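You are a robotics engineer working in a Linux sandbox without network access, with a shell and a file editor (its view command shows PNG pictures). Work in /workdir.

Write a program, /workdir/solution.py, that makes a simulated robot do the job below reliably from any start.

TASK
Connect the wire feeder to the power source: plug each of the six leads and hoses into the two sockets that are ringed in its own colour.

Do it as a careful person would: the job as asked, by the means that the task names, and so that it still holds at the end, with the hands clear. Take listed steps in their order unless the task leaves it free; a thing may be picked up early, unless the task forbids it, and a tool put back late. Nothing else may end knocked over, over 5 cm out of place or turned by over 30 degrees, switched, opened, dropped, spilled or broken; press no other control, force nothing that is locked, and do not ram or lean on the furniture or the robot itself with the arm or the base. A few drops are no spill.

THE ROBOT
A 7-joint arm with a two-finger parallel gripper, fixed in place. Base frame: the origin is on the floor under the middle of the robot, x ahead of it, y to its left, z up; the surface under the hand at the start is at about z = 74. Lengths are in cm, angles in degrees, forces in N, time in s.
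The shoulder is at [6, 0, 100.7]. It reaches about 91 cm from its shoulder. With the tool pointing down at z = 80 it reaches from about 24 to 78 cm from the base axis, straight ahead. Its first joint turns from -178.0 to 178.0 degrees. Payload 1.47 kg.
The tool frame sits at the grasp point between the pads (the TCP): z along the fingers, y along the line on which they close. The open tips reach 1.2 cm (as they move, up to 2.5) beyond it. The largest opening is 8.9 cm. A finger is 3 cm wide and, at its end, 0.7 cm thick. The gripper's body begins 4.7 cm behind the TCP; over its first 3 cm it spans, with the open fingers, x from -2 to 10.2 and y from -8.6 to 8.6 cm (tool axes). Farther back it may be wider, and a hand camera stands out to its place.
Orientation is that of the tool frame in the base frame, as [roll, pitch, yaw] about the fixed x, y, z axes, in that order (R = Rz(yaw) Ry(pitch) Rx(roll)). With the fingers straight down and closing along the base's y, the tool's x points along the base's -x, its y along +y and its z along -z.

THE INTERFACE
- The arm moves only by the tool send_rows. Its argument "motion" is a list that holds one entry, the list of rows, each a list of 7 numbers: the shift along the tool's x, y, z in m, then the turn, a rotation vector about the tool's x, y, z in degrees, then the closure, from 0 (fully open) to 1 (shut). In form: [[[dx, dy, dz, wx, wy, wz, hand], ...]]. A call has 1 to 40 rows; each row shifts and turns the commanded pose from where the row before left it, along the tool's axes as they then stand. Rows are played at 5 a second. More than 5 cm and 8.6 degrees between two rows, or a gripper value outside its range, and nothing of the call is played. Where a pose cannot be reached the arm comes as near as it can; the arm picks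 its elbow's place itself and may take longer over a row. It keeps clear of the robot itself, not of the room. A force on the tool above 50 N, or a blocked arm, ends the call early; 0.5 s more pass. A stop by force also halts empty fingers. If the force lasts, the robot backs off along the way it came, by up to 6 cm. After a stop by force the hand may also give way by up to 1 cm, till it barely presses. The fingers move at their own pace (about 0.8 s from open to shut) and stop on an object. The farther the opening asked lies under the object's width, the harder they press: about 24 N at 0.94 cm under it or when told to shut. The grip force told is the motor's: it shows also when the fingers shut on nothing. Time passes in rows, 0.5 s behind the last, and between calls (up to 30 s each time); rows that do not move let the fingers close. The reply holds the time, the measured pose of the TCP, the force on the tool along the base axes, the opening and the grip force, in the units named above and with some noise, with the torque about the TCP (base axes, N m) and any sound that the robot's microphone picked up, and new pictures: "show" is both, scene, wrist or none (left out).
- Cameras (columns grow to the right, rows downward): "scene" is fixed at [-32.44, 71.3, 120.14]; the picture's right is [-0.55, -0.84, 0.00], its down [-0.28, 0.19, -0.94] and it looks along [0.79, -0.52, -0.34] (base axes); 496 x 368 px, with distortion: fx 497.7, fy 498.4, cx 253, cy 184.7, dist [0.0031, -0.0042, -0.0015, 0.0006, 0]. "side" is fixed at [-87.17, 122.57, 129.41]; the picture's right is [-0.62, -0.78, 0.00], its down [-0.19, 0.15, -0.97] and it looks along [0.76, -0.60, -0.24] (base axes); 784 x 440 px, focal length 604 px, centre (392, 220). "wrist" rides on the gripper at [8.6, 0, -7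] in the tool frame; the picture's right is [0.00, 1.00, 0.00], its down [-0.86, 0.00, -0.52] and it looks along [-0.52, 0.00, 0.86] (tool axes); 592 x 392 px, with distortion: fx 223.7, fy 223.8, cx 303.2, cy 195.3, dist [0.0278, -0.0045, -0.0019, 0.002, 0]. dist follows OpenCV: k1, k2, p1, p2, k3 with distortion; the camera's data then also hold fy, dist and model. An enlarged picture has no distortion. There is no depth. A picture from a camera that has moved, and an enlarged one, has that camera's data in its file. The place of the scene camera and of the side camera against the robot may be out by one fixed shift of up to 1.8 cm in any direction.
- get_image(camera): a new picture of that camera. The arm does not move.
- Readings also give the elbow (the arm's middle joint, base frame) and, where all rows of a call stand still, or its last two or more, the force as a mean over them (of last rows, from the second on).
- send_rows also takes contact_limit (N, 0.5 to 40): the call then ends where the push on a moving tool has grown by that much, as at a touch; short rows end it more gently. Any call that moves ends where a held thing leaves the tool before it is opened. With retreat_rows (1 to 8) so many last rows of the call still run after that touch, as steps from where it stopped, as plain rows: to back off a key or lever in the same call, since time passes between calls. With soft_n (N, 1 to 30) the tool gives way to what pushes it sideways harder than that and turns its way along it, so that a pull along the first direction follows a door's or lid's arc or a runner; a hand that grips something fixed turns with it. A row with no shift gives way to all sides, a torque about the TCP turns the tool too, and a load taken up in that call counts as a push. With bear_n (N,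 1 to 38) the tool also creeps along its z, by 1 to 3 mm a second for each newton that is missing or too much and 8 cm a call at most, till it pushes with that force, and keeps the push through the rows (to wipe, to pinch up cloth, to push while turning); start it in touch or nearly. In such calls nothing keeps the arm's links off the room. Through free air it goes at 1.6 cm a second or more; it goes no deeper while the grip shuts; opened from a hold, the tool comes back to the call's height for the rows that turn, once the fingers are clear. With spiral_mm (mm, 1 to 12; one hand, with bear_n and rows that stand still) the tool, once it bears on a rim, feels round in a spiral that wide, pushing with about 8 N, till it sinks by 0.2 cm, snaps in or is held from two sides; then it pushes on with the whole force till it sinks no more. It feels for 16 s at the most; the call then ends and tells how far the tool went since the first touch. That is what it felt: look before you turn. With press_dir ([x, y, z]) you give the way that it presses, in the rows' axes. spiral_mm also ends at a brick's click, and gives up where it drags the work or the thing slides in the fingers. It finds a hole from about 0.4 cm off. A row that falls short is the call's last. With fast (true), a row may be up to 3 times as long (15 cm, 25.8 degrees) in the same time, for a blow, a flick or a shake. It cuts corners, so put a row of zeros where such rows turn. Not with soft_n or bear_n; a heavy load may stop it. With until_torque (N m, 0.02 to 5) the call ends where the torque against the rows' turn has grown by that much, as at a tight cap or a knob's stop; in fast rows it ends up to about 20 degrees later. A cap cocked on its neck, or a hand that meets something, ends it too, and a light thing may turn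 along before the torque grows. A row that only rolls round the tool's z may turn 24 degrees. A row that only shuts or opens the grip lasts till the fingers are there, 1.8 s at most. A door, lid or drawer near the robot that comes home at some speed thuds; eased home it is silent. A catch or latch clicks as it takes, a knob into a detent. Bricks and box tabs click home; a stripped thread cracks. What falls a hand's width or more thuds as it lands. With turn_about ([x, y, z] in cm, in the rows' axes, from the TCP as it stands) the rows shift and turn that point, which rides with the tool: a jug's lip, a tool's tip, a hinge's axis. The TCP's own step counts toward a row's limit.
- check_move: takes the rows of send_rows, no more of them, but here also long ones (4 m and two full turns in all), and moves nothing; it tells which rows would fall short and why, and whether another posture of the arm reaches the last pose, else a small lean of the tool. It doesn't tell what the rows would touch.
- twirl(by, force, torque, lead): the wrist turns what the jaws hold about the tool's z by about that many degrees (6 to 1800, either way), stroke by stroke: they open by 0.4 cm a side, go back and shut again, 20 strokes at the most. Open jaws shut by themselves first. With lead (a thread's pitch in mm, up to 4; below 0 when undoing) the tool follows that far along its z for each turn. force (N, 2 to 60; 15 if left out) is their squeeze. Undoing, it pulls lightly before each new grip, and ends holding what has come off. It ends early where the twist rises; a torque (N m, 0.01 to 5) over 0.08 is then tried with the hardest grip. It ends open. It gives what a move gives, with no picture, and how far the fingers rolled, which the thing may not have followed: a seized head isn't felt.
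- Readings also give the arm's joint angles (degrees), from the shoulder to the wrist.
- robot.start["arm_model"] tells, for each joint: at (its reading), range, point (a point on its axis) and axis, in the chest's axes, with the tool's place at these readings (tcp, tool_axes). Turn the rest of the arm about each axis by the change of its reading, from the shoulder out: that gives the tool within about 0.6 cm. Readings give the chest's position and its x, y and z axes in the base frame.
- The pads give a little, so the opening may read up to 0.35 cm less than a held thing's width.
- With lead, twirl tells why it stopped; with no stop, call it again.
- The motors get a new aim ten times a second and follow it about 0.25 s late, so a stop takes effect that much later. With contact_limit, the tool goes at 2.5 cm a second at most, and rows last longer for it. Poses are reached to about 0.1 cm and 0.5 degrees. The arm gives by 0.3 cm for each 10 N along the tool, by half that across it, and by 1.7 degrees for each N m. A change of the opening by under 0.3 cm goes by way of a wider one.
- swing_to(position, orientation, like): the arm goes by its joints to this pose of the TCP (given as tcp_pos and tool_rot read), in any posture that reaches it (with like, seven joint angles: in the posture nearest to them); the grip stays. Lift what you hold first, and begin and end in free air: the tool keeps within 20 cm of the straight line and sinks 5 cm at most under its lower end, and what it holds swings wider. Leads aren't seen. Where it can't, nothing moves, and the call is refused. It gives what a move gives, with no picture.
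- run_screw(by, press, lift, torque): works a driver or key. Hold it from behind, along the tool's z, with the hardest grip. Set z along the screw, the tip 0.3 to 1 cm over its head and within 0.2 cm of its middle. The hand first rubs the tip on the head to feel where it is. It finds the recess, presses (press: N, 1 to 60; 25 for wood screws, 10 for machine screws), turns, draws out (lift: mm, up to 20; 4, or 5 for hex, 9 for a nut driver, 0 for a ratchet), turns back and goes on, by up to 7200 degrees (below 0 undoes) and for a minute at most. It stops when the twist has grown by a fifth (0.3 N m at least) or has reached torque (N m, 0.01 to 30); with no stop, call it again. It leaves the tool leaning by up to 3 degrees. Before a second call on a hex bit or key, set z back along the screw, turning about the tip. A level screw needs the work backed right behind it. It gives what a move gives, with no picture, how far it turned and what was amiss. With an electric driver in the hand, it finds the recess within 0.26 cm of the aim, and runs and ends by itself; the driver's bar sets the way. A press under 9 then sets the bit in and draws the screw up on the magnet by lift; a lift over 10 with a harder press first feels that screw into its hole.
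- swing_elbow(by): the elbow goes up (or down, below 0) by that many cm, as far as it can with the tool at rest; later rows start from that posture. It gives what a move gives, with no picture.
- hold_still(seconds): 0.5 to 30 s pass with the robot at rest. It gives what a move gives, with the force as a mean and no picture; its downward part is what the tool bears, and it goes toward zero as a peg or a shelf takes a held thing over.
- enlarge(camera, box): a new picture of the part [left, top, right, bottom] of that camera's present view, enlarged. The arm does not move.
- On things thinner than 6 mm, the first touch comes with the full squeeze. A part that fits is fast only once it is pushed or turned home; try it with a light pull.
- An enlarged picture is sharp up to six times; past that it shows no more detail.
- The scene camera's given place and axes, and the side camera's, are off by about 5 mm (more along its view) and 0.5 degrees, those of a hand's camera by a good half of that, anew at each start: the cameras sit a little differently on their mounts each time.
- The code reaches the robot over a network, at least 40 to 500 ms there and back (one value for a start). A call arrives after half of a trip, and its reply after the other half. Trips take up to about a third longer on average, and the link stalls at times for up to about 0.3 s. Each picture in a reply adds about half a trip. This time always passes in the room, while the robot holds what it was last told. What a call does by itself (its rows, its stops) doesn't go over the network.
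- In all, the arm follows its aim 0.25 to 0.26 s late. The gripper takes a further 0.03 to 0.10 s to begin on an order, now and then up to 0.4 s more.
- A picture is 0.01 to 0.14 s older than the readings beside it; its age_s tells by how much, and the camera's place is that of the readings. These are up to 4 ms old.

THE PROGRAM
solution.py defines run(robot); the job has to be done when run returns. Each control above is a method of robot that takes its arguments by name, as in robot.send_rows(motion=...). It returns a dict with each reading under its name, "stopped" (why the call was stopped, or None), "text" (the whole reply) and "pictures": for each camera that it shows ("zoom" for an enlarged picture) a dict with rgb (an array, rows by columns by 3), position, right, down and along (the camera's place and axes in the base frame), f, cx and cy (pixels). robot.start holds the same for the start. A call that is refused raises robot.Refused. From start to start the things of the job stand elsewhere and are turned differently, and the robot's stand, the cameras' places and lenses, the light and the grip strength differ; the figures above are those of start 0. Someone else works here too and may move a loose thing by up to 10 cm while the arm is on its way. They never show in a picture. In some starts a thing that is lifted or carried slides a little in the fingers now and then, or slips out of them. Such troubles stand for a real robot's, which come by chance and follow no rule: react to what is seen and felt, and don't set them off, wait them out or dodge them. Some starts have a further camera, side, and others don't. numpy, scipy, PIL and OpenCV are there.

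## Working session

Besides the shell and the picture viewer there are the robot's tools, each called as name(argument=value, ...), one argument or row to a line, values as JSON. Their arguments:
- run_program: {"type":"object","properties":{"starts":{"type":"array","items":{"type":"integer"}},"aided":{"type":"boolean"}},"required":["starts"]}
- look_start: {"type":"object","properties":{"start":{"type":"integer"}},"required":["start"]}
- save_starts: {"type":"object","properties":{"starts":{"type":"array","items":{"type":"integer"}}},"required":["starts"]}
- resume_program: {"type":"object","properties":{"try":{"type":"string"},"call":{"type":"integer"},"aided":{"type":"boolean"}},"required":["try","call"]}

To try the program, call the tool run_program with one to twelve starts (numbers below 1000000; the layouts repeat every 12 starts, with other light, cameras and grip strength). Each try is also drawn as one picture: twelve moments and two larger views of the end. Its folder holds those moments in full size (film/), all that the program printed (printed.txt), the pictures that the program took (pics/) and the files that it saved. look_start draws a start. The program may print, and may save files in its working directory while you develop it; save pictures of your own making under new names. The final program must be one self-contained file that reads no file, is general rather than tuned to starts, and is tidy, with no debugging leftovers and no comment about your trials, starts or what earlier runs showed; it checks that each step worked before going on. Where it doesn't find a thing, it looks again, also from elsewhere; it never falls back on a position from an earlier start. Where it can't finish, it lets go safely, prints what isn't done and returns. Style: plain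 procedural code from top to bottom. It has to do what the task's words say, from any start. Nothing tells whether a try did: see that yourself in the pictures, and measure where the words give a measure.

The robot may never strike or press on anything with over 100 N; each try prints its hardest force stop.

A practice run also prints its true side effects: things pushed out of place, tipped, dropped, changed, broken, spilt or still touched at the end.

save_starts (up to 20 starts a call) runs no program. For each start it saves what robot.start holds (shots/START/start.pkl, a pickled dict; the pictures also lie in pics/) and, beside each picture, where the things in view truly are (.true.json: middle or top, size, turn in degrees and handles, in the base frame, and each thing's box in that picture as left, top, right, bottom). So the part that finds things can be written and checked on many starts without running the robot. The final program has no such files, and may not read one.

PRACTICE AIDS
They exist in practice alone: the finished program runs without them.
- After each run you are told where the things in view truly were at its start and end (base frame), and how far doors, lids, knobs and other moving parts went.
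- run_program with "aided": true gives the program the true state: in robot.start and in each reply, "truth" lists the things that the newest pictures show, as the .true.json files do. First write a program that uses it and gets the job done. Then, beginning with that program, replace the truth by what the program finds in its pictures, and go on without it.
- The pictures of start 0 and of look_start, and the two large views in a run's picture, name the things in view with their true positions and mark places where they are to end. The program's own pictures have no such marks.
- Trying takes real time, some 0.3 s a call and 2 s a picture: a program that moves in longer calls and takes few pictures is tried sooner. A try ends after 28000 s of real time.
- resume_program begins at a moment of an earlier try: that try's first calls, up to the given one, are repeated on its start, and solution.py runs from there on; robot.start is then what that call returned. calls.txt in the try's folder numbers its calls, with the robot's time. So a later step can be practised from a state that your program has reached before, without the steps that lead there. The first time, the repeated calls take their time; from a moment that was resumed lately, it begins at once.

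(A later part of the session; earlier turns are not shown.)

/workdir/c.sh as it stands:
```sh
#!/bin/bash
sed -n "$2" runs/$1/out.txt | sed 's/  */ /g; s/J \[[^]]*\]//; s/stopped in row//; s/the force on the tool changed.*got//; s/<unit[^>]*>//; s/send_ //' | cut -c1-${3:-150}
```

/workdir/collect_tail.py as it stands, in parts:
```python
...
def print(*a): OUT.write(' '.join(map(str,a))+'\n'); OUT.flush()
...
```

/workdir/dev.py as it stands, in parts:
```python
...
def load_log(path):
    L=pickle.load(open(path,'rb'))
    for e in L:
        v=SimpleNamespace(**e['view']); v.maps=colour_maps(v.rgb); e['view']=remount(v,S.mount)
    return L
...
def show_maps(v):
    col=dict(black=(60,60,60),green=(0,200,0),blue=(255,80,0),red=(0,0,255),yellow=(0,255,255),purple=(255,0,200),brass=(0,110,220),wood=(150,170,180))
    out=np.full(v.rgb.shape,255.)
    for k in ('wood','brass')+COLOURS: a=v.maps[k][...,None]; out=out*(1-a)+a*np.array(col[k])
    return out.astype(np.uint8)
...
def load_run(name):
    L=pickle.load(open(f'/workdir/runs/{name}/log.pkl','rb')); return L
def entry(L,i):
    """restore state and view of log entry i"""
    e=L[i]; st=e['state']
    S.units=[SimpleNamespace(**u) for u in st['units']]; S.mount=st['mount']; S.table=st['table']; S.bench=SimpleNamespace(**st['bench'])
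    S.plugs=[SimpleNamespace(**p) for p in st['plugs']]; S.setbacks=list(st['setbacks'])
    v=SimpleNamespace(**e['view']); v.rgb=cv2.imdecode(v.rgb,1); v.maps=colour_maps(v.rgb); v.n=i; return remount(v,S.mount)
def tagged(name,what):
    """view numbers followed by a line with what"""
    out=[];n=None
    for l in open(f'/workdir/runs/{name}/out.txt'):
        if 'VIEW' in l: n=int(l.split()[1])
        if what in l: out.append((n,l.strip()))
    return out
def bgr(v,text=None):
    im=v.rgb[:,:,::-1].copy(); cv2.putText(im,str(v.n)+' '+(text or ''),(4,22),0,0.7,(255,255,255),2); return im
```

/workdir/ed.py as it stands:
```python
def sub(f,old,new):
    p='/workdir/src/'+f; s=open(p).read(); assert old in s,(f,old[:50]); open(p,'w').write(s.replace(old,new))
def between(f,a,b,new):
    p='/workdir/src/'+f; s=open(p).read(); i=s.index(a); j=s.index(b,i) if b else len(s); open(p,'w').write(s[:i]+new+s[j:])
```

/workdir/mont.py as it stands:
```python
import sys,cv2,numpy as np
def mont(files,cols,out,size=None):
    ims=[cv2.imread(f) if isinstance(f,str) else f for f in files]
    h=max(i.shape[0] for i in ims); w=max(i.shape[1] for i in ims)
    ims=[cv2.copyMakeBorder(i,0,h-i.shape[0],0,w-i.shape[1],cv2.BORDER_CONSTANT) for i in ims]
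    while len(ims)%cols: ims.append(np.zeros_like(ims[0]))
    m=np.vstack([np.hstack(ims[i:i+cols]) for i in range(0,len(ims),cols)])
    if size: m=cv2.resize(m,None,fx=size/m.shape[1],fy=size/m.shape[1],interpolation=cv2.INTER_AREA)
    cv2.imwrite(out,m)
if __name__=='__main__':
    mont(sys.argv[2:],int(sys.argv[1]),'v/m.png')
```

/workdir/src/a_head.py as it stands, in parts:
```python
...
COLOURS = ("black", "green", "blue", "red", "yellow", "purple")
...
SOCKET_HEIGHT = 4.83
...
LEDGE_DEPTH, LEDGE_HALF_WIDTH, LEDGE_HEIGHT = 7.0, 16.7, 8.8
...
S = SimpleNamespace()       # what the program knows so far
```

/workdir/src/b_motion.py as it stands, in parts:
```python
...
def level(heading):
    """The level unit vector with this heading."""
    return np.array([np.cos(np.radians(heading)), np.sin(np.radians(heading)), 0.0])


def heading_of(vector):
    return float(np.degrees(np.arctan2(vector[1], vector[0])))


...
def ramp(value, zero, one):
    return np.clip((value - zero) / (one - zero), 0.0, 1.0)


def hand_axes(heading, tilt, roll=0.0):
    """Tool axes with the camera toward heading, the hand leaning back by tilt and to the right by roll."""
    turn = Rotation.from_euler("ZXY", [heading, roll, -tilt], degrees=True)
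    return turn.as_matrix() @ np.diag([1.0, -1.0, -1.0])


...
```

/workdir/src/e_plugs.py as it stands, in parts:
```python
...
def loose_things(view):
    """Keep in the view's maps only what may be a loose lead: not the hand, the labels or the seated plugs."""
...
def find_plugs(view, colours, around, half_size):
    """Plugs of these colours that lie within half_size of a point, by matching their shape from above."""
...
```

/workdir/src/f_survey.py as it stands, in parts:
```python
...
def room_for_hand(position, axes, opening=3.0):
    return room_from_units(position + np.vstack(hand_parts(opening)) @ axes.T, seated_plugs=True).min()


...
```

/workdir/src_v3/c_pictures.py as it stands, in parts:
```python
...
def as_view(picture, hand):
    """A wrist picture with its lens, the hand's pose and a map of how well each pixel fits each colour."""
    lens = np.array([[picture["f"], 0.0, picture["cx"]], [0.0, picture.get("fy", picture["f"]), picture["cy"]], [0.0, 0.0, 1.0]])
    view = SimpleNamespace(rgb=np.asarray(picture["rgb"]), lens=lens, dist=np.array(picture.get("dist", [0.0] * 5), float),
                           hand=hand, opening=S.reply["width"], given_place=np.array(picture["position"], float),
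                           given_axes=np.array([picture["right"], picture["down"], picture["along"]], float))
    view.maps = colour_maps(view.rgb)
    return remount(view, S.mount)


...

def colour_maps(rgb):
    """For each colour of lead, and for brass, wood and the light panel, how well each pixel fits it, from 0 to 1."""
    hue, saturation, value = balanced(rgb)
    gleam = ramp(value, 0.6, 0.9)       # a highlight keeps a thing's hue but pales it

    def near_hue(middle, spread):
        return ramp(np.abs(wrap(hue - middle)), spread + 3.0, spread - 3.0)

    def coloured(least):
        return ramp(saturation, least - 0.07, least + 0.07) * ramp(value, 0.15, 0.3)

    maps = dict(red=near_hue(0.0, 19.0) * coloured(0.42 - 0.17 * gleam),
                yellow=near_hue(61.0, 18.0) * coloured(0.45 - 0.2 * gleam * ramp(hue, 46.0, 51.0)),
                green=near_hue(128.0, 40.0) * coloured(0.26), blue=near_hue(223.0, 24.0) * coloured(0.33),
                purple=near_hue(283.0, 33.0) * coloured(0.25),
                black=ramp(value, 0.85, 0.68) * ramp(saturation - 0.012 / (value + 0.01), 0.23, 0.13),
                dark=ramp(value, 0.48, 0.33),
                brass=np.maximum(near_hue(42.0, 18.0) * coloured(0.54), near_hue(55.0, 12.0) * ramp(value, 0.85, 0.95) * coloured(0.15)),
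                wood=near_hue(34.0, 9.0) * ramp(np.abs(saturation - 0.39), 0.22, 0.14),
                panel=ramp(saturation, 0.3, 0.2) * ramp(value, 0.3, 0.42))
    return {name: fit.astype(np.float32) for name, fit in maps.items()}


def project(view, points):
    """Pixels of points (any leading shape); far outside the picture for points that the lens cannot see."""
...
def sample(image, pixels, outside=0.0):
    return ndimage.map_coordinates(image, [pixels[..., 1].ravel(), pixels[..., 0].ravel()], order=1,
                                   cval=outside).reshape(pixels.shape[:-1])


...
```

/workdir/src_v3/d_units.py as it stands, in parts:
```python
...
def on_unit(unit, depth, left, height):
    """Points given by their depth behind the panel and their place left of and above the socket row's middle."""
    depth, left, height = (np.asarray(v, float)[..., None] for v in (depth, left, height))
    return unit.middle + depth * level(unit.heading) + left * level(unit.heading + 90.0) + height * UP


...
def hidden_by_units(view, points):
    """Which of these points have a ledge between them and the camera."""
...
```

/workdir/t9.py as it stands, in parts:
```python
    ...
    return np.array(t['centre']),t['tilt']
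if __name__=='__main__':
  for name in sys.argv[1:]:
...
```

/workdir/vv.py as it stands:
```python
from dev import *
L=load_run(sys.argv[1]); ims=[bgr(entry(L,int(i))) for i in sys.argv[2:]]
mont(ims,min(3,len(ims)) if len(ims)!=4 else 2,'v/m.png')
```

View /workdir/v/m.png

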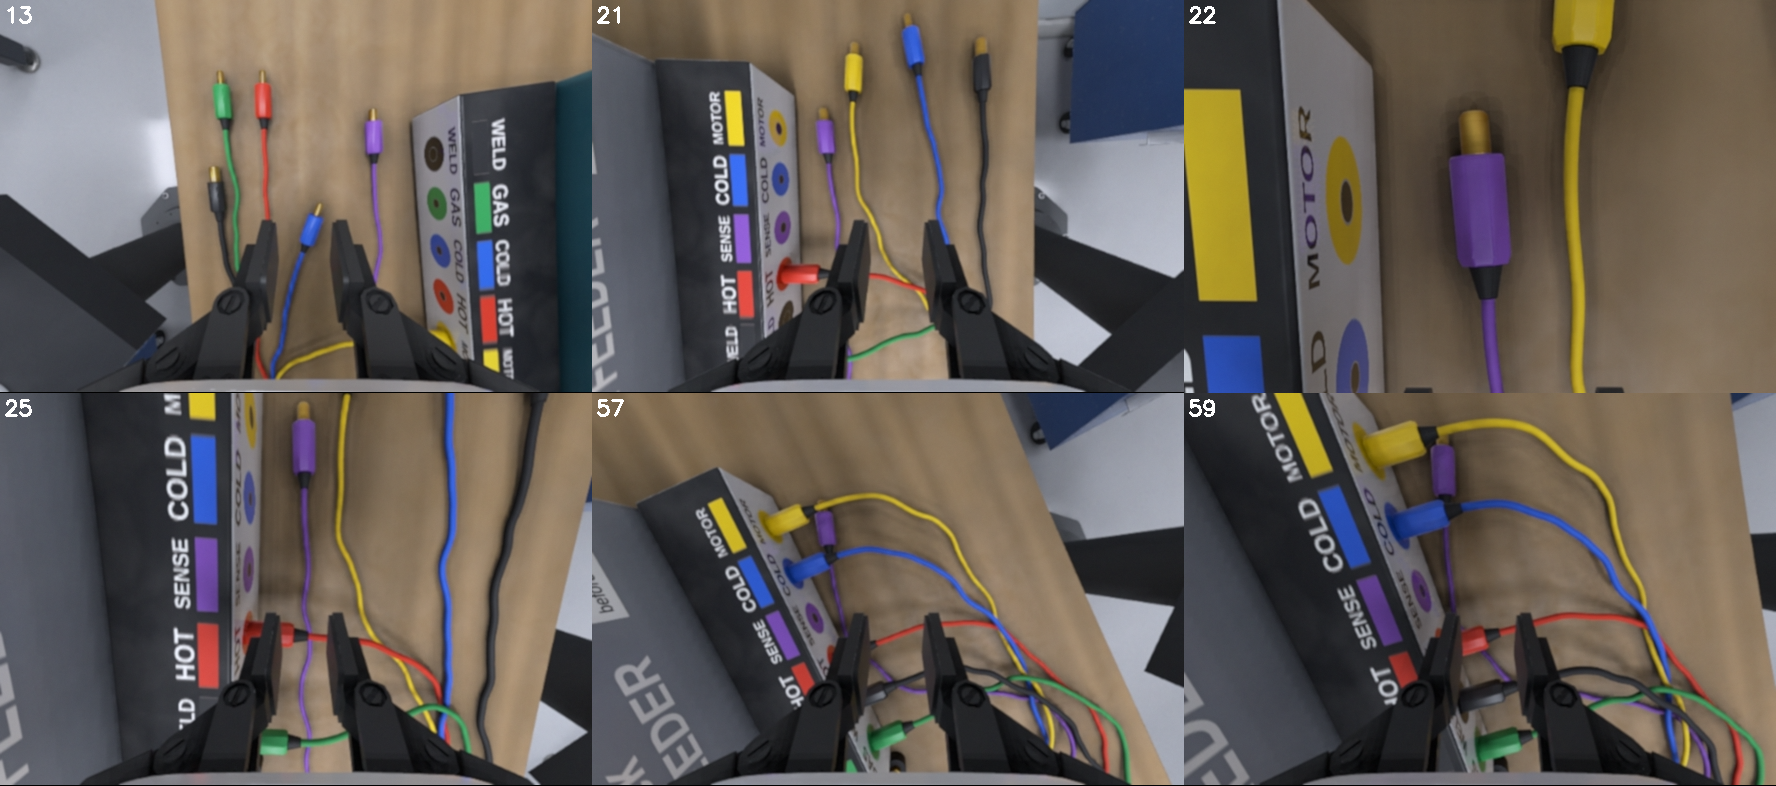

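```bash
cd /workdir && cat > t17.py <<'EOF'
from dev import *
import re
rows=[]
for f in sorted(glob.glob('runs/01[4-9]*/out.txt')+glob.glob('runs/02*/out.txt')):
    run=f.split('/')[1]
    if not os.path.exists(f'runs/{run}/log.pkl'): continue
    L=load_run(run)
    if not L: continue
    T=open(f).read().split('\n'); n=None
    for i,l in enumerate(T):
        if 'VIEW' in l: n=int(l.split()[1])
        m=re.search(r'> take_hold <position=(\[.*?\]) angles=\((.*?)\) opening=([\d.]+) depth=([-\d.]+)',l)
        if not m: continue
        st=L[n]['state']; S.units=[SimpleNamespace(**u) for u in st['units']]; S.table=st['table']
        p=np.array(eval(m.group(1))); a=list(map(float,m.group(2).split())); op=float(m.group(3))
        c=[x for x in T[i+1:i+8] if ' 8 contact' in x]
        if not c: continue
        q=np.array(eval(re.search(r'(\[[-\d.,]+\])',c[0]).group(1))); stop='STOP' in c[0]
        ax=hand_axes(*a); best=None
        for u in S.units:
            e=on_unit(u,0.,np.linspace(-16.7,16.7,335),LEDGE_HEIGHT-SOCKET_HEIGHT); t=(e-q)@ax
            t=t[np.abs(t[:,0])<2.0]
            if len(t):
                k=t[np.argmin(np.abs(t[:,1]))]
                if best is None or abs(k[1])<abs(best[1]): best=k
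        if best is not None and abs(best[1])<8.3 and p[2]<80: rows.append((best[2],abs(best[1]),op,run,i,a[1],a[2],stop,q[2]-p[2],room_for_hand(q,ax,op),'passed' in c[0]))
for r in sorted(rows): print('z %.2f y %.2f op %.2f %s %d t%.0f r%.0f stop=%s dz %.2f room %.2f %s'%r)
EOF
python3 t17.py
```

```text
Traceback (most recent call last):
  File "/workdir/t17.py", line 7, in <module>
    L=load_run(run)
  File "/workdir/dev.py", line 35, in load_run
    L=pickle.load(open(f'/workdir/runs/{name}/log.pkl','rb')); return L
EOFError: Ran out of input
```

```bash
cd /workdir && sed -i 's/    L=load_run(run)/    try: L=load_run(run)\n    except EOFError: continue/' t17.py && python3 t17.py
```

```text
z -7.04 y 6.78 op 2.90 017_start9 97 t20 r0 stop=False dz -0.05 room 0.41 False
z -7.01 y 8.14 op 2.90 016_start5 407 t20 r0 stop=False dz -0.03 room 1.61 False
z -7.01 y 8.18 op 2.90 019_start34 336 t20 r0 stop=False dz -0.03 room 2.12 False
z -6.98 y 6.87 op 2.90 014_start3 85 t20 r0 stop=False dz 0.01 room 0.41 False
z -6.98 y 7.67 op 2.90 019_start25 313 t20 r0 stop=False dz 0.00 room 1.10 False
z -6.92 y 6.63 op 2.90 019_start27 566 t20 r0 stop=False dz 0.05 room 1.12 False
z -6.91 y 6.79 op 2.90 019_start27 603 t20 r0 stop=False dz 0.06 room 0.54 False
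z -6.90 y 8.20 op 2.90 019_start29 376 t20 r0 stop=False dz 0.09 room 1.66 False
z -6.88 y 6.71 op 2.90 017_start13 577 t20 r0 stop=False dz 0.09 room 0.62 False
z -6.48 y 6.66 op 2.25 019_start33 54 t20 r0 stop=True dz 0.47 room 0.49 False
z -6.47 y 7.03 op 2.25 017_start9 46 t20 r0 stop=True dz 0.49 room 0.87 False
z -6.28 y 8.05 op 1.70 019_start27 327 t0 r0 stop=False dz -0.02 room 1.98 False
z -6.22 y 7.08 op 2.90 019_start33 91 t20 r5 stop=False dz -0.03 room 0.57 False
z -6.21 y 7.04 op 2.90 019_start28 503 t20 r5 stop=False dz 0.00 room 0.42 False
z -5.54 y 7.99 op 2.90 017_start13 298 t20 r0 stop=False dz 0.01 room 1.45 False
z -5.52 y 7.75 op 2.90 019_start24 315 t20 r0 stop=False dz 0.04 room 1.20 False
z -5.51 y 7.95 op 2.90 019_start30 109 t20 r0 stop=False dz 0.04 room 1.42 False
z -5.48 y 6.82 op 2.25 019_start25 208 t0 r6 stop=False dz -0.01 room 0.39 False
z -5.47 y 7.75 op 2.90 016_start6 83 t20 r0 stop=False dz 0.08 room 1.22 False
z -5.46 y 6.78 op 2.25 017_start13 187 t0 r6 stop=True dz 0.01 room 0.36 False
z -5.45 y 7.89 op 2.90 017_start12 300 t20 r0 stop=False dz 0.11 room 1.34 False
z -5.23 y 6.92 op 2.25 016_start5 139 t20 r0 stop=False dz 0.33 room 0.63 False
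z -5.21 y 6.53 op 1.70 019_start35 270 t40 r-5 stop=False dz 0.01 room 0.36 False
z -5.07 y 7.04 op 2.25 019_start29 91 t20 r0 stop=True dz 0.46 room 0.76 False
z -4.81 y 6.43 op 1.70 017_start11 262 t0 r12 stop=False dz -0.02 room 0.29 False
z -4.77 y 6.82 op 2.25 019_start26 58 t0 r12 stop=False dz -0.06 room 0.52 False
z -4.73 y 6.50 op 1.70 017_start10 141 t0 r12 stop=False dz 0.05 room 0.38 False
z -4.69 y 5.90 op 1.70 019_start34 127 t20 r-7 stop=False dz -0.01 room -0.03 False
z -4.68 y 6.01 op 1.70 019_start28 324 t10 r-10 stop=False dz -0.03 room 0.11 False
z -4.65 y 6.14 op 2.25 014_start3 121 t20 r-18 stop=False dz 0.10 room 0.55 False
z -4.49 y 5.88 op 2.25 016_start5 177 t20 r22 stop=False dz -0.02 room 0.47 False
z -4.47 y 6.17 op 2.25 019_start27 412 t20 r5 stop=True dz 0.40 room 0.29 False
z -4.42 y 6.35 op 2.25 014_start3 45 t20 r18 stop=False dz 0.24 room 0.76 False
z -4.20 y 6.09 op 1.70 017_start9 202 t20 r-10 stop=False dz 0.15 room 0.45 False
z -4.11 y 6.17 op 2.25 016_start7 120 t20 r-10 stop=False dz 0.12 room 0.29 False
z -4.03 y 6.31 op 2.25 019_start26 204 t40 r12 stop=False dz 0.08 room 0.34 False
z -4.02 y 5.86 op 2.25 019_start28 125 t0 r12 stop=True dz 0.87 room 0.58 False
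z -4.02 y 5.91 op 2.25 017_start11 124 t0 r12 stop=True dz 0.86 room 0.79 False
z -4.01 y 6.00 op 2.25 017_start12 88 t0 r17 stop=True dz 0.25 room 0.65 False
z -4.00 y 5.80 op 2.25 019_start34 63 t0 r12 stop=True dz 0.90 room 0.54 False
z -4.00 y 4.62 op 1.70 019_start27 222 t20 r12 stop=True dz 0.37 room 0.36 False
z -3.98 y 5.97 op 2.25 019_start35 169 t0 r12 stop=True dz 0.88 room 0.85 False
z -3.98 y 5.72 op 2.25 017_start10 77 t0 r12 stop=True dz 0.93 room 0.47 False
z -3.93 y 5.87 op 2.25 019_start24 96 t0 r17 stop=True dz 0.36 room 0.54 False
z -3.86 y 5.50 op 2.25 017_start10 213 t10 r-12 stop=True dz 0.60 room 0.40 False
z -3.85 y 5.46 op 2.25 019_start28 228 t0 r17 stop=True dz 0.56 room 0.22 True
z -3.70 y 5.18 op 2.25 017_start9 175 t10 r17 stop=True dz 0.75 room 0.54 False
z -3.68 y 5.84 op 2.25 019_start34 194 t0 r23 stop=False dz 0.09 room 0.68 False
z -3.67 y 5.48 op 1.70 019_start28 255 t10 r12 stop=True dz 0.82 room 0.52 False
z -3.65 y 6.07 op 2.25 019_start29 241 t0 r23 stop=False dz 0.03 room 0.82 False
z -3.55 y 5.14 op 2.25 019_start29 308 t20 r17 stop=True dz 0.15 room 0.18 False
z -3.35 y 5.78 op 2.25 016_start5 277 t20 r-18 stop=False dz 0.09 room 0.54 False
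z -3.32 y 5.10 op 2.25 019_start28 58 t30 r-17 stop=True dz 0.28 room 0.22 False
z -3.18 y 5.32 op 2.25 016_start6 120 t20 r-18 stop=True dz 0.37 room 0.42 False
z -3.16 y 5.27 op 2.25 017_start8 50 t30 r23 stop=False dz -0.09 room 0.18 False
z -3.00 y 5.19 op 2.25 019_start32 54 t30 r23 stop=False dz 0.04 room 0.19 False
z -2.86 y 5.27 op 2.25 016_start5 361 t30 r25 stop=False dz 0.01 room 0.22 False
```

```bash
cd /workdir && cat >> t17.py <<'EOF'
im=np.full((800,900,3),255,np.uint8); P=lambda y,z:(int((y-4)*200),int((z+6.0)*200))
for y in np.arange(4,8.6,.5): cv2.line(im,P(y,-6),P(y,-2),(220,220,220)); cv2.putText(im,'%.1f'%y,P(y,-2.05),0,.5,0)
for z in np.arange(-6,-2,.5): cv2.line(im,P(4,z),P(8.5,z),(220,220,220)); cv2.putText(im,'%.1f'%z,P(4,z),0,.5,0)
for t,op,stop,dz in SEG:
    d=(2.25-op)*0.34
    c=(0,0,255) if stop and dz>0.5 else (0,160,255) if stop else (0,160,0)
    cv2.line(im,P(abs(t[0,1])+d,t[0,2]),P(abs(t[-1,1])+d,t[-1,2]),c,2); cv2.circle(im,P(abs(t[0,1])+d,t[0,2]),3,c,-1)
cv2.polylines(im,[np.array([P(3.025,-1.5),P(6.365,-4.9),P(5.2,-7.5)])],False,(255,0,0),2)
cv2.imwrite('v/m.png',im)
EOF
sed -i 's/^rows=\[\]/rows=[];SEG=[]/; s/t=t\[np.abs(t\[:,0\])<2.0\]/t=t[np.abs(t[:,0])<1.2]\n            if len(t) and p[2]<80: SEG.append((t,op,stop,q[2]-p[2]))/' t17.py; python3 t17.py >/dev/null
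```

```text
(no output)
```

View /workdir/v/m.png

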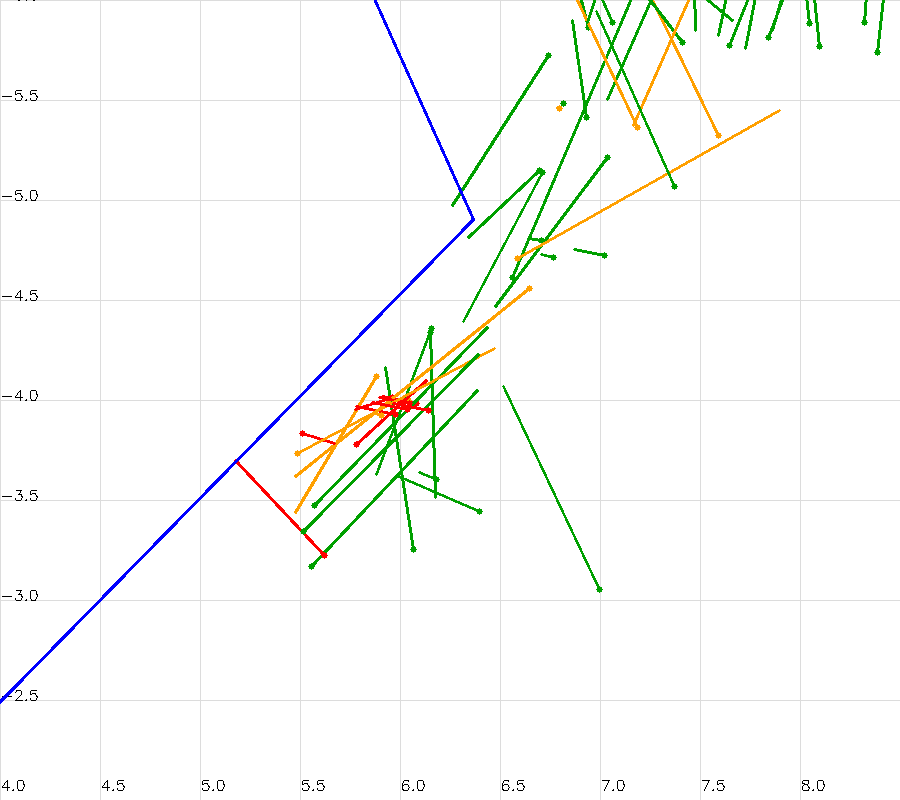

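```bash
cd /workdir && ./c.sh 019_start27 '30,37p;96,113p;136,153p;177,230p' 150 | grep -v 'show\|hemmed\|no room\|> inspect\|< inspect\|> connect\|> fetch'| sed 's/gre\[[^ ]* //g; s/bla\[[^ ]* //g; s/blu\[[^ ]* //g'; python3 vv.py 019_start27 3 4 16 20 25 32 36 37 39
```

```text
 VIEW 7 call 18
 = measure_units True
 plugs yel[52,-24]0.86 pur[58,-23]0.86 blu[46,-37]0.78
 plugs red[59,-10]0.93 yel[52,-24]0.86 pur[58,-23]0.86 blu[46,-37]0.78
 plugs red[59,-10]0.93 yel[52,-24]0.86 pur[58,-23]0.86 gre[42,-20]0.74
 plugs pur[57,43]0.73 red[59,-10]0.93 yel[52,-24]0.86 pur[58,-23]0.86 ye
< find_units True
> draw_in red (view16 view17 view18 view19)
 .c45 t159 29 [60.07,46.84,86.3] [80.0,20.0,-0.0] F [0.3,-0.6,0.4] w 0.99  
 VIEW 20 call 46
 = grip_on_lead <position=[64.63,50.04,77.02] angles=(80.00 20.00 -4.80) opening=1.70 depth=0.71>
 > take_hold <position=[64.63,50.04,77.02] angles=(80.00 20.00 -4.80) opening=1.70 depth=0.71> (0.15 1.30)
 .c47 t163 4 [64.51,50.1,79.96] [80.0,20.0,-5.0] F [-0.2,-0.2,0.6] w 1.75  
 .c48 t165 8 contact [64.72,50.09,76.98] [80.0,20.0,-5.0] F [-0.5,-0.1,2.0] w 1.75  
 .c49 t167 1 [64.73,50.06,76.91] [80.0,20.0,-5.0] F [1.4,0.4,1.0] w 0.48  
 < take_hold True
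 .c50 t169 1 contact [64.67,49.98,79.85] [80.0,20.0,-5.0] F [-0.3,-0.5,-0.7] w 0.48  
 .c51 t201 40 contact [51.97,-11.05,101.14] [80.0,20.0,-5.0] F [-0.5,-0.6,0.4] w 0.48  
 > put_down [49.66,39.31,74.03] 80.00 20.00
 .c52 t222 22 contact [49.61,39.29,101.05] [80.0,20.0,-0.0] F [1.1,-0.2,-0.2] w 0.48  
 .c53 t232 12 contact [49.51,39.25,79.26] [80.0,20.0,0.0] F [1.1,-0.7,-0.5] w 0.48  
 .c54 t234 6 contact [49.56,39.25,76.95] [80.0,20.0,0.0] F [-0.5,-0.1,-0.2] w 0.48  
 .c55 t236 1 [49.56,39.26,76.97] [80.0,20.0,0.0] F [0.0,0.5,0.1] w 2.89  
 .c56 t238 6 [49.47,39.12,86.09] [80.0,20.0,0.0] F [-0.4,0.5,-0.5] w 2.89  
> draw_in red (view21 view22 view23 view24)
 .c67 t275 19 [46.01,39.6,86.42] [40.0,20.0,-0.0] F [0.4,0.3,0.7] w 2.89  
 VIEW 25 call 68
 = grip_on_lead <position=[50.26,43.02,76.57] angles=(70.00 0.00 0.00) opening=1.70 depth=0.80>
 > take_hold <position=[50.26,43.02,76.57] angles=(70.00 0.00 0.00) opening=1.70 depth=0.80> (0.15 1.30)
 .c69 t279 8 [50.36,42.76,79.38] [70.0,-0.0,0.0] F [0.5,0.0,-0.4] w 1.67  
 .c70 t281 8 contact [50.26,42.97,76.59] [70.0,0.0,-0.0] F [-0.1,-0.8,0.4] w 1.67  
 .c71 t282 1 [50.27,42.98,76.62] [70.0,0.0,-0.0] F [-0.3,-0.1,0.4] w 0.72  
 < take_hold True
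 .c72 t285 1 contact [50.28,42.95,79.54] [70.0,0.0,-0.0] F [-0.7,0.0,-1.1] w 0.72  
 .c73 t308 30 contact [51.88,-9.48,100.73] [70.0,-0.0,0.0] F [0.6,0.9,0.2] w 0.72  
 > put_down [49.82,37.47,74.03] 70.00 0.00
 .c74 t328 20 contact [50.06,37.45,100.88] [70.0,0.0,-0.0] F [-0.6,0.5,-0.3] w 0.67  
 .c75 t338 12 contact [49.88,37.5,79.0] [70.0,0.0,-0.0] F [0.8,0.6,-0.4] w 0.67  
 .c76 t340 7 contact [49.88,37.55,76.64] [70.0,0.0,0.0] F [-0.2,-0.4,0.0] w 0.67  
 .c77 t342 1 [49.87,37.54,76.64] [70.0,0.0,0.0] F [0.3,-0.9,0.4] w 2.85  
 .c78 t344 6 [49.76,37.56,86.13] [70.0,0.0,-0.0] F [-0.5,-0.3,0.0] w 2.85  
> work_on <red [62.69,-9.65,74.92] h-84 p0 s0.82>
 .c90 t382 6 [53.91,-1.69,91.92] [-84.0,25.0,0.0] F [0.1,0.5,0.1] w 2.85  
 VIEW 30 call 91
 plugs red[63,-10]0.95 pur[58,-23]0.88 yel[52,-24]0.83 red[51,42]0.73 yel[54,42]0.73 pu
 .c92 t387 4 [58.99,-3.97,85.56] [-84.0,20.0,0.0] F [0.2,0.0,-0.2] w 2.85  
 VIEW 31 call 93
 = refine_plug <red [62.45,-9.36,74.92] h-79 p0 s0.61>
 = grip_to_insert None
 .c94 t390 5 [59.86,3.49,86.46] [-79.0,20.0,-0.0] F [0.2,0.3,-0.9] w 2.85  
 VIEW 32 call 95
 = grip_on_lead None
> work_on <red [62.45,-9.36,74.92] h-79 p0 s1.00>
 .c96 t394 4 [52.85,-2.14,91.91] [-79.0,25.0,0.0] F [-0.1,-0.5,-0.4] w 2.85  
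 VIEW 33 call 97
 plugs red[63,-9]0.91 pur[58,-23]0.88 yel[52,-24]0.83 red[51,42]0.73 yel[54,42]0.73 pur
 .c98 t399 4 [58.3,-4.33,85.23] [-84.0,20.0,0.0] F [-0.4,-0.7,-0.1] w 2.85  
 VIEW 34 call 99
 = refine_plug <red [62.44,-9.35,74.98] h-80 p0 s0.59>
 = grip_to_insert None
 .c100 t402 6 [59.99,3.73,86.39] [-80.0,20.0,-0.0] F [-0.1,0.1,-0.2] w 2.85  
 VIEW 35 call 101
 = grip_on_lead <position=[59.07,1.11,77.16] angles=(290.00 20.00 12.00) opening=1.70 depth=0.53>
 = free_spot [54.94,-8.35,74.03]
 > take_hold <position=[59.07,1.11,77.16] angles=(290.00 20.00 12.00) opening=1.70 depth=0.53> (0.15 1.30)
 .c102 t406 6 [58.52,1.12,80.14] [-70.0,20.0,12.0] F [-0.7,-0.3,0.3] w 1.69  
 .c103 t409 8 contact [59.06,1.04,77.53] [-70.0,20.0,12.0] F [-0.8,0.3,1.6] w 1.69  STOP  8: 
 .c104 t410 1 [59.04,1.04,77.41] [-70.0,20.0,12.0] F [-0.3,0.2,0.0] w 0.01  
 .c105 t412 1 [59.07,1.07,77.53] [-70.0,20.0,12.0] F [0.9,0.6,3.2] w 2.02  
 .c106 t414 6 [58.65,0.95,85.84] [-70.0,20.0,12.0] F [0.5,-0.5,-0.5] w 2.02  
 < take_hold False
 < fetch_by_lead missed
```

View /workdir/v/m.png

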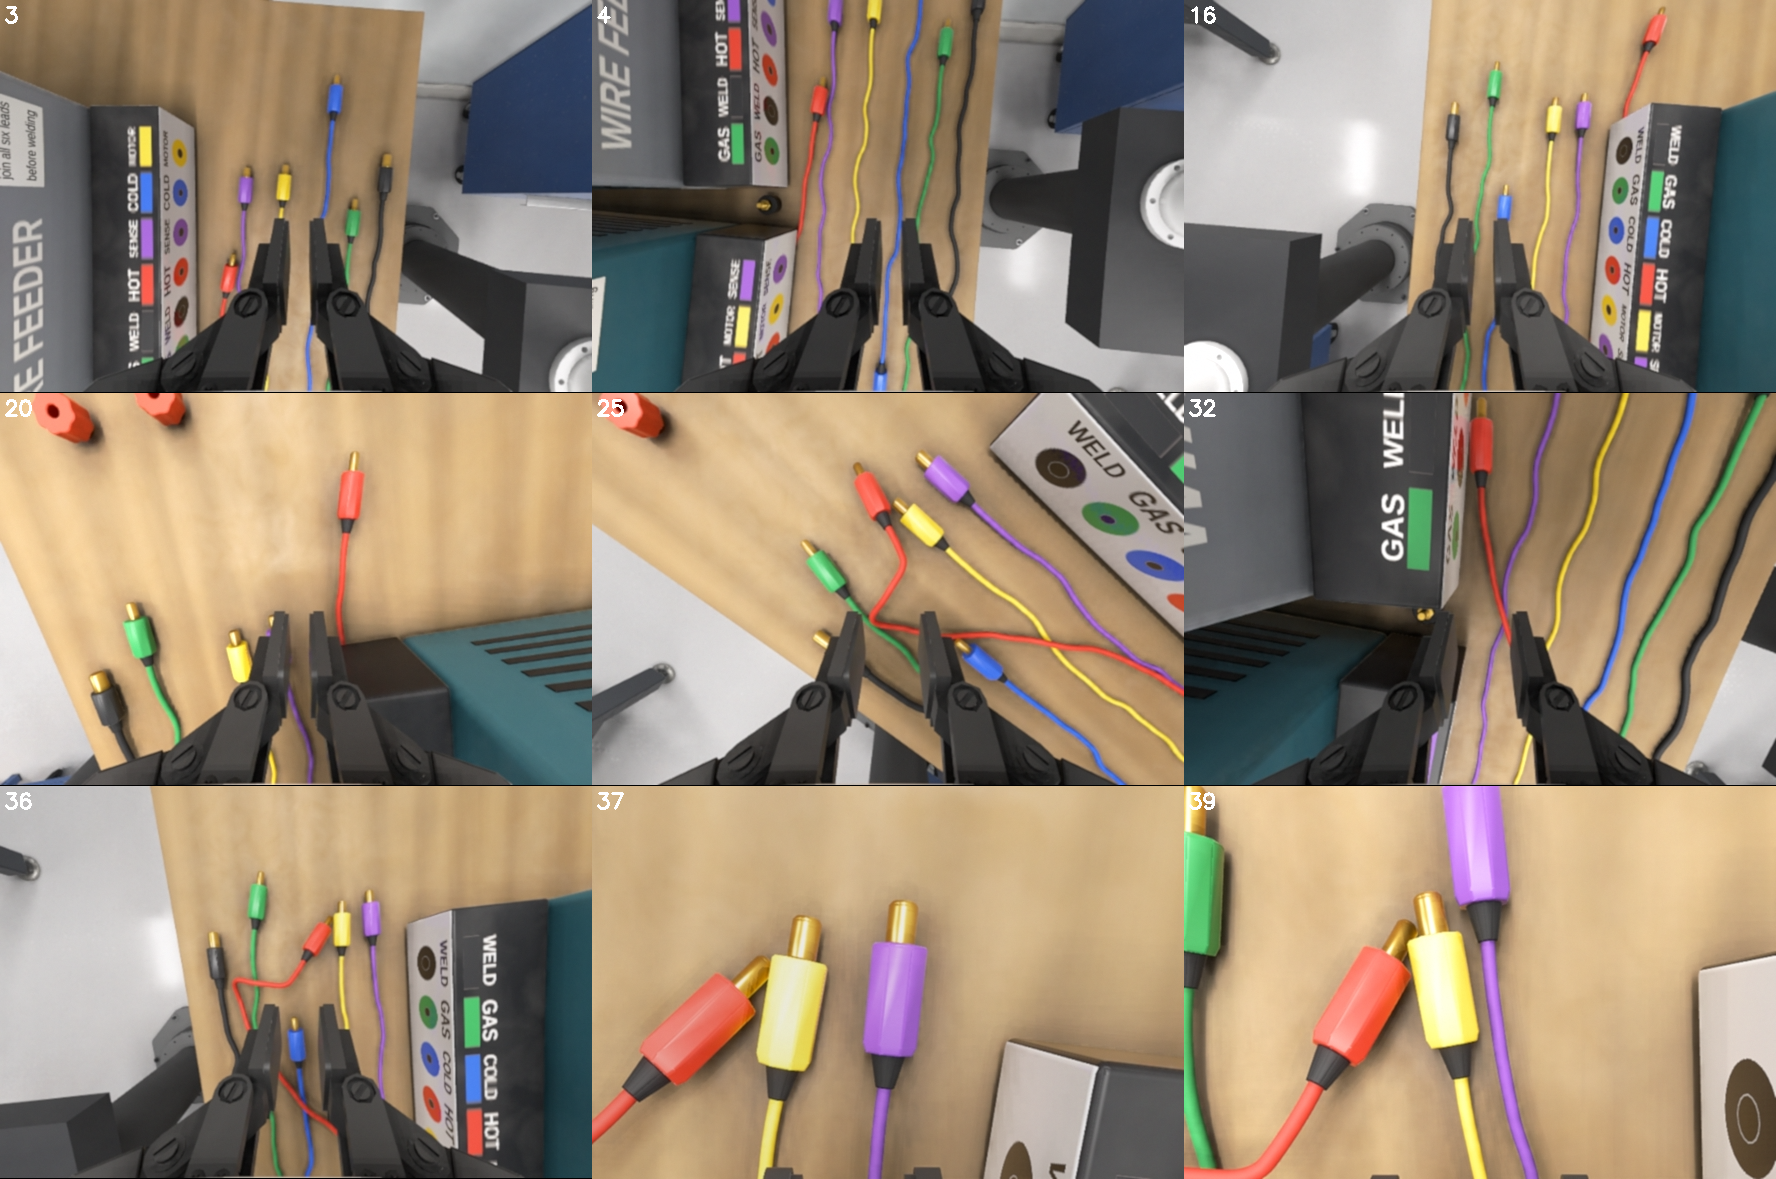

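```bash
cd /workdir && cat t12.py; nproc; cat > t18.py <<'EOF'
from dev import *
from multiprocessing import Pool
def one(run):
    L=load_run(run); out={}; low=[]; fp=[]
    close=[n for n,l in tagged(run,'refine_plug')]
    wide=[n for n,l in tagged(run,'plugs ') if n>7]
    for i in sorted(set(wide))[:24]:
        v=loose_things(entry(L,i)); found=find_plugs(v,list(COLOURS),v.place,34.)
        T=[(t['name'].split()[0],np.array(t['centre'])) for t in L[i]['truth'] if t['name'].endswith('plug')]
        for c,p in T:
            if abs(p[2]-78.75)<.5: continue
            ends=p+3.5*np.array([level(h) for h in (0,90,180,270)]+[[0,0,0]])
            if sample(v.maps['seen'],project(v,ends)).min()<.5 or hidden_by_units(v,ends).any() or np.linalg.norm((p-v.place)[:2])>.8*(v.place[2]-p[2]): continue
            s=max([f.score for f in found if f.colour==c and np.linalg.norm(f.middle-p)<1.5],default=0); out.setdefault(c,[]).append(s)
            if s<.5: low.append((i,c[:3],round(s,2)))
        for f in found:
            if f.colour=='purple':
                if f.score>.4: out.setdefault('purple',[]).append(f.score)
            elif f.score>.45 and not any(c==f.colour and np.linalg.norm(f.middle-p)<2 for c,p in T): fp.append((i,f.colour[:3],round(f.score,2)))
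    return run+' '+' '.join('%s %.2f'%(c[:3],np.median(out.get(c,[0]))) for c in COLOURS)+'\n   low '+str(low).replace(' ','').replace("'",'')+'\n   false '+str(fp).replace(' ','').replace("'",'')
if __name__=='__main__':
    cv2.setNumThreads(1)
    with Pool(4) as P:
        for r in P.map(one,sys.argv[1:]): print(r)
EOF
time python3 t18.py $(cd runs; ls -d 019*)
```

```text
from dev import *
import collections
# detection scores of true loose plugs in wide views, and false positives
for name in sys.argv[1:]:
    L=load_run(name); T=collections.defaultdict(list); F=[]; t0=time.time(); n=0
    wide=[i for i,e in enumerate(L) if e['truth'] and e['view']['lens'][0,0]<300 and len(e['state']['units'])==2 and e['state']['units'][0]['colours']]
    for i in wide[:14]:
        v=loose_things(entry(L,i)); P=find_plugs(v,COLOURS,v.place,34.); n+=1
        tp=[t for t in L[i]['truth'] if t['name'].endswith('plug')]
        for t in tp:
            c=np.array(t['centre']); col=t['name'].split()[0]
            ends=c+np.array([[-3.5],[0],[3.5]])*level(t['yaw']+90)
            if abs(c[2]-74.9)>.4 or sample(v.maps['seen'],project(v,ends)).min()<.5 or hidden_by_units(v,ends).any() or np.linalg.norm((c-v.place)[:2])>1.1*(v.place[2]-c[2]): continue
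            T[col].append(max([p.score for p in P if p.colour==col and np.linalg.norm(p.middle-c)<1.2]+[0]))
        F+=[(i,p.colour[:3],round(p.score,2)) for p in P if p.colour!='purple' and p.score>.4 and not any(t['name'].startswith(p.colour) and np.linalg.norm(p.middle-t['centre'])<3 for t in tp)]
    print(name,'%.1fs'%((time.time()-t0)/n),{c[:3]:(round(float(np.mean(x)),2),round(float(min(x)),2),len(x)) for c,x in T.items()},'\n  false',F)
2
019_start24 bla 0.96 gre 0.89 blu 0.90 red 0.75 yel 0.94 pur 0.93
   low []
   false []
019_start25 bla 1.00 gre 0.81 blu 0.81 red 0.73 yel 0.92 pur 0.92
   low []
   false [(13,bla,0.47),(46,bla,0.63)]
019_start26 bla 1.00 gre 0.84 blu 0.89 red 0.77 yel 0.97 pur 0.94
   low []
   false []
019_start27 bla 0.98 gre 0.87 blu 0.79 red 0.81 yel 0.83 pur 0.76
   low []
   false []
019_start28 bla 0.89 gre 0.83 blu 0.88 red 0.77 yel 0.94 pur 0.82
   low []
   false [(8,bla,0.5)]
019_start29 bla 1.00 gre 0.83 blu 0.89 red 0.70 yel 0.95 pur 0.93
   low []
   false [(11,bla,0.55),(27,bla,0.62)]
019_start30 bla 0.98 gre 0.72 blu 0.79 red 0.81 yel 0.87 pur 0.91
   low []
   false []
019_start31 bla 1.00 gre 0.91 blu 0.90 red 0.88 yel 0.95 pur 0.89
   low []
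   false []
019_start32 bla 0.98 gre 0.87 blu 0.71 red 0.84 yel 0.95 pur 0.92
   low []
   false []
019_start33 bla 0.95 gre 0.82 blu 0.89 red 0.81 yel 0.97 pur 0.87
   low []
   false []
019_start34 bla 0.98 gre 0.79 blu 0.77 red 0.72 yel 0.76 pur 0.93
   low []
   false []
019_start35 bla 0.83 gre 0.87 blu 0.85 red 0.97 yel 0.89 pur 0.84
   low []
   false [(14,blu,0.45),(25,bla,0.51),(54,bla,0.47)]
real	3m29.630s
user	6m48.220s
sys	0m4.041s
```

```bash
cd /workdir && ./c.sh 019_start27 '114,135p;261,268p' 260 | grep -v 'show\|\.c'; python3 - <<'EOF'
from dev import *
L=load_run('019_start27'); ims=[]
for i,c in ((39,'yellow'),(37,'yellow'),(25,'red'),(24,'red'),(21,'red')):
    v=loose_things(entry(L,i)); P=find_plugs(v,[c],np.array([52.,42,74.9]),9.)
    print(i,[(p.middle.round(1),round(heading_of(p.axis)),round(p.score,2)) for p in P],S.gains)
    if i in (39,25): ims+=[bgr(v),show_maps(v)]
mont(ims,2,'v/m.png')
EOF
```

```text
> survey -20.00
 > reset_posture
 < reset_posture True
 VIEW 21 call 60
 VIEW 22 call 62
 VIEW 23 call 64
 VIEW 24 call 66
 plugs yel[53,42]0.86 pur[57,43]0.72 bla[38,-26]1.00 gre[45,46]0.68 red[59,-10]0.91 pur[58,-23]0.86 yel[52,-24]0.83 gre[42,-20]0.81 blu[46,-37]0.78 blu[47,29]0.69 bla[39,40]0.46
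 plugs blu[47,29]0.74 bla[38,-26]1.00 red[59,-10]0.91 yel[53,42]0.86 pur[58,-23]0.86 yel[52,-24]0.83 gre[42,-20]0.81 blu[46,-37]0.78 pur[57,43]0.72 gre[45,46]0.68 bla[39,40]0.46
 plugs red[62,-9]0.84 gre[42,-20]0.77 bla[38,-26]1.00 yel[53,42]0.86 pur[58,-23]0.86 yel[52,-24]0.83 blu[46,-37]0.78 blu[47,29]0.74 pur[57,43]0.72 gre[45,46]0.68 bla[39,40]0.46
 plugs bla[38,-26]1.00 pur[58,-23]0.88 yel[52,-24]0.86 blu[46,-37]0.80 gre[42,-20]0.77 red[62,-9]0.67 yel[53,42]0.86 blu[47,29]0.74 pur[57,43]0.72 gre[45,46]0.68 bla[39,40]0.46
< survey (view21 view22 view23 view24)
> work_on <yellow [53.74,41.79,74.92] h84 p0 s0.74>
 > inspect <yellow [53.74,41.79,74.92] h84 p0 s0.74>
 VIEW 38 call 121
 plugs bla[39,40]0.76 red[50,42]0.76 pur[54,47]0.75 gre[45,46]0.74 red[62,-9]1.00 bla[38,-26]0.97 gre[42,-20]0.92 pur[58,-23]0.88 yel[52,-24]0.83 blu[46,-37]0.75 blu[47,29]0.69 yel[54,42]0.49
 VIEW 39 call 123
39 [(array([52.5, 42. , 74.9]), 96, 0.39)] [1.0222377 1.0009406 0.9768218]
37 [(array([53.8, 41.8, 74.9]), 84, 0.44)] [1.0194471 0.9984904 0.9820625]
25 [(array([52.2, 47. , 74.9]), 72, 0.84)] [1.0048604 1.0043759 0.9907637]
24 [] [0.97576565 0.99912053 1.0251138 ]
21 [(array([52.5, 47.8, 74.9]), 72, 0.52), (array([52. , 46. , 74.9]), -84, 0.3), (array([50.8, 43.5, 74.9]), -120, 0.28)] [1.0019366 0.9990396 0.9990238]
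```

View /workdir/v/m.png

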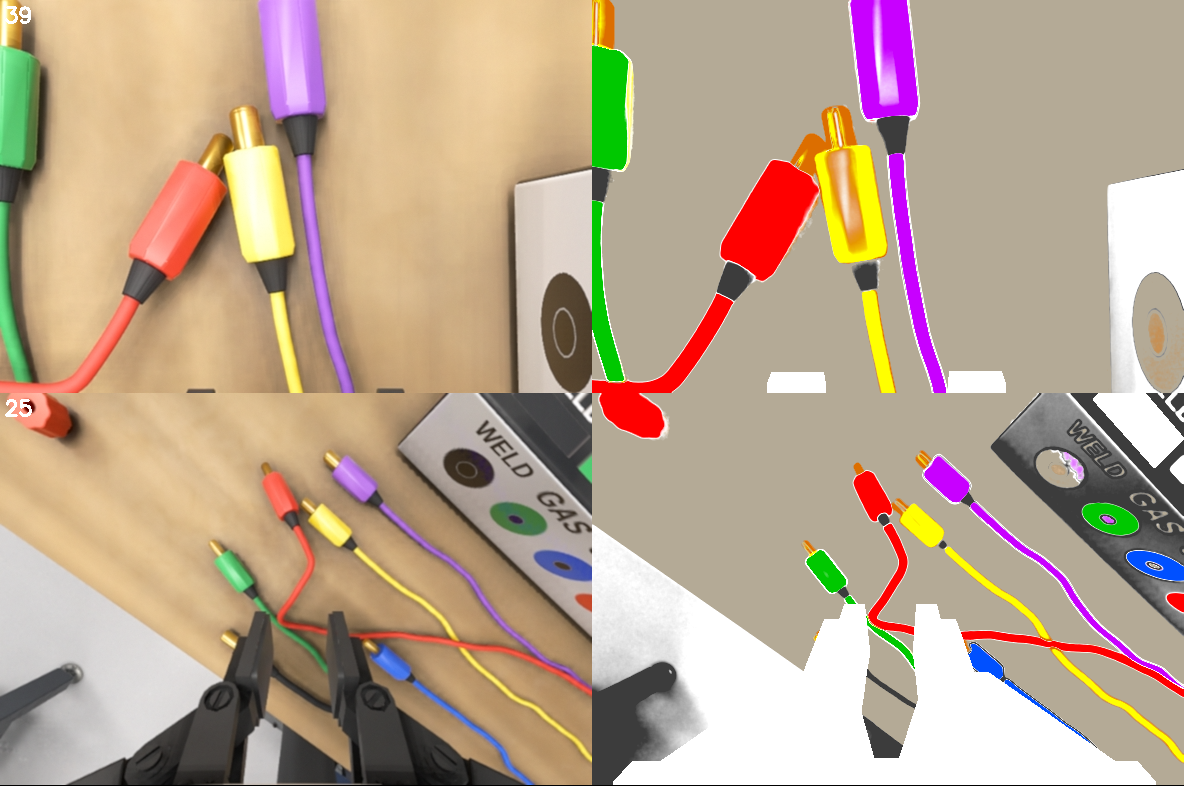

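```bash
cd /workdir && cat > p.py <<'EOF'
from ed import *
sub('c_pictures.py','view.maps = colour_maps(view.rgb)','view.maps = colour_maps(view.rgb, picture["f"])')
sub('c_pictures.py','def colour_maps(rgb):','def colour_maps(rgb, focal_length):')
sub('c_pictures.py','''    return {name: fit.astype(np.float32) for name, fit in maps.items()}
''','''    maps = {name: fit.astype(np.float32) for name, fit in maps.items()}
    glare, streak = ramp(value, 0.85, 0.95) * (1.0 - maps["wood"]), np.ones((2 * int(focal_length / 45.0) + 1,) * 2, np.uint8)
    for colour in COLOURS[1:]:          # a streak of glare takes the colour of what lies on both sides of it
        maps[colour] = np.maximum(maps[colour], glare * cv2.morphologyEx(maps[colour], cv2.MORPH_CLOSE, streak))
    return maps
''')
EOF
python3 p.py; sed -i 's/v.maps=colour_maps(v.rgb)/v.maps=colour_maps(v.rgb,v.lens[0,0])/g' dev.py; python3 - <<'EOF'
from dev import *
L=load_run('019_start27'); ims=[]
for i,c in ((39,'yellow'),(37,'yellow'),(21,'red'),(44,'yellow'),(48,'yellow')):
    v=loose_things(entry(L,i)); P=find_plugs(v,[c],np.array([52.,42,74.9]),9.)
    print(i,[(p.middle.round(1),round(heading_of(p.axis)),round(p.score,2)) for p in P],S.gains)
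    if i in (21,44):
        q=project(v,np.array([52.,45,74.9])).astype(int)
        for im in (v.rgb[:,:,::-1],show_maps(v)):
            im=cv2.copyMakeBorder(im,60,60,60,60,0)[q[1]:q[1]+120,q[0]:q[0]+120]; ims.append(cv2.resize(im,None,fx=3,fy=3,interpolation=cv2.INTER_CUBIC))
mont(ims,4,'v/m.png')
EOF
```

```text
39 [(array([52.5, 42. , 74.9]), 96, 0.93), (array([52.5, 43.8, 74.9]), -84, 0.32), (array([52.5, 40.2, 74.9]), -84, 0.27)] [1.0222377 1.0009406 0.9768218]
37 [(array([53.8, 42. , 74.9]), 84, 0.83), (array([53.5, 40.2, 74.9]), -96, 0.26)] [1.0194471 0.9984904 0.9820625]
21 [(array([52.5, 47.8, 74.9]), 72, 0.52), (array([52. , 46. , 74.9]), -84, 0.3), (array([50.8, 43.5, 74.9]), -120, 0.28)] [1.0019366 0.9990396 0.9990238]
44 [] [0.9777943 1.0000478 1.0221579]Traceback (most recent call last):
  File "<stdin>", line 9, in <module>
cv2.error: OpenCV(4.12.0) /io/opencv/modules/imgproc/src/resize.cpp:4208: error: (-215:Assertion failed) !ssize.empty() in function 'resize'
```

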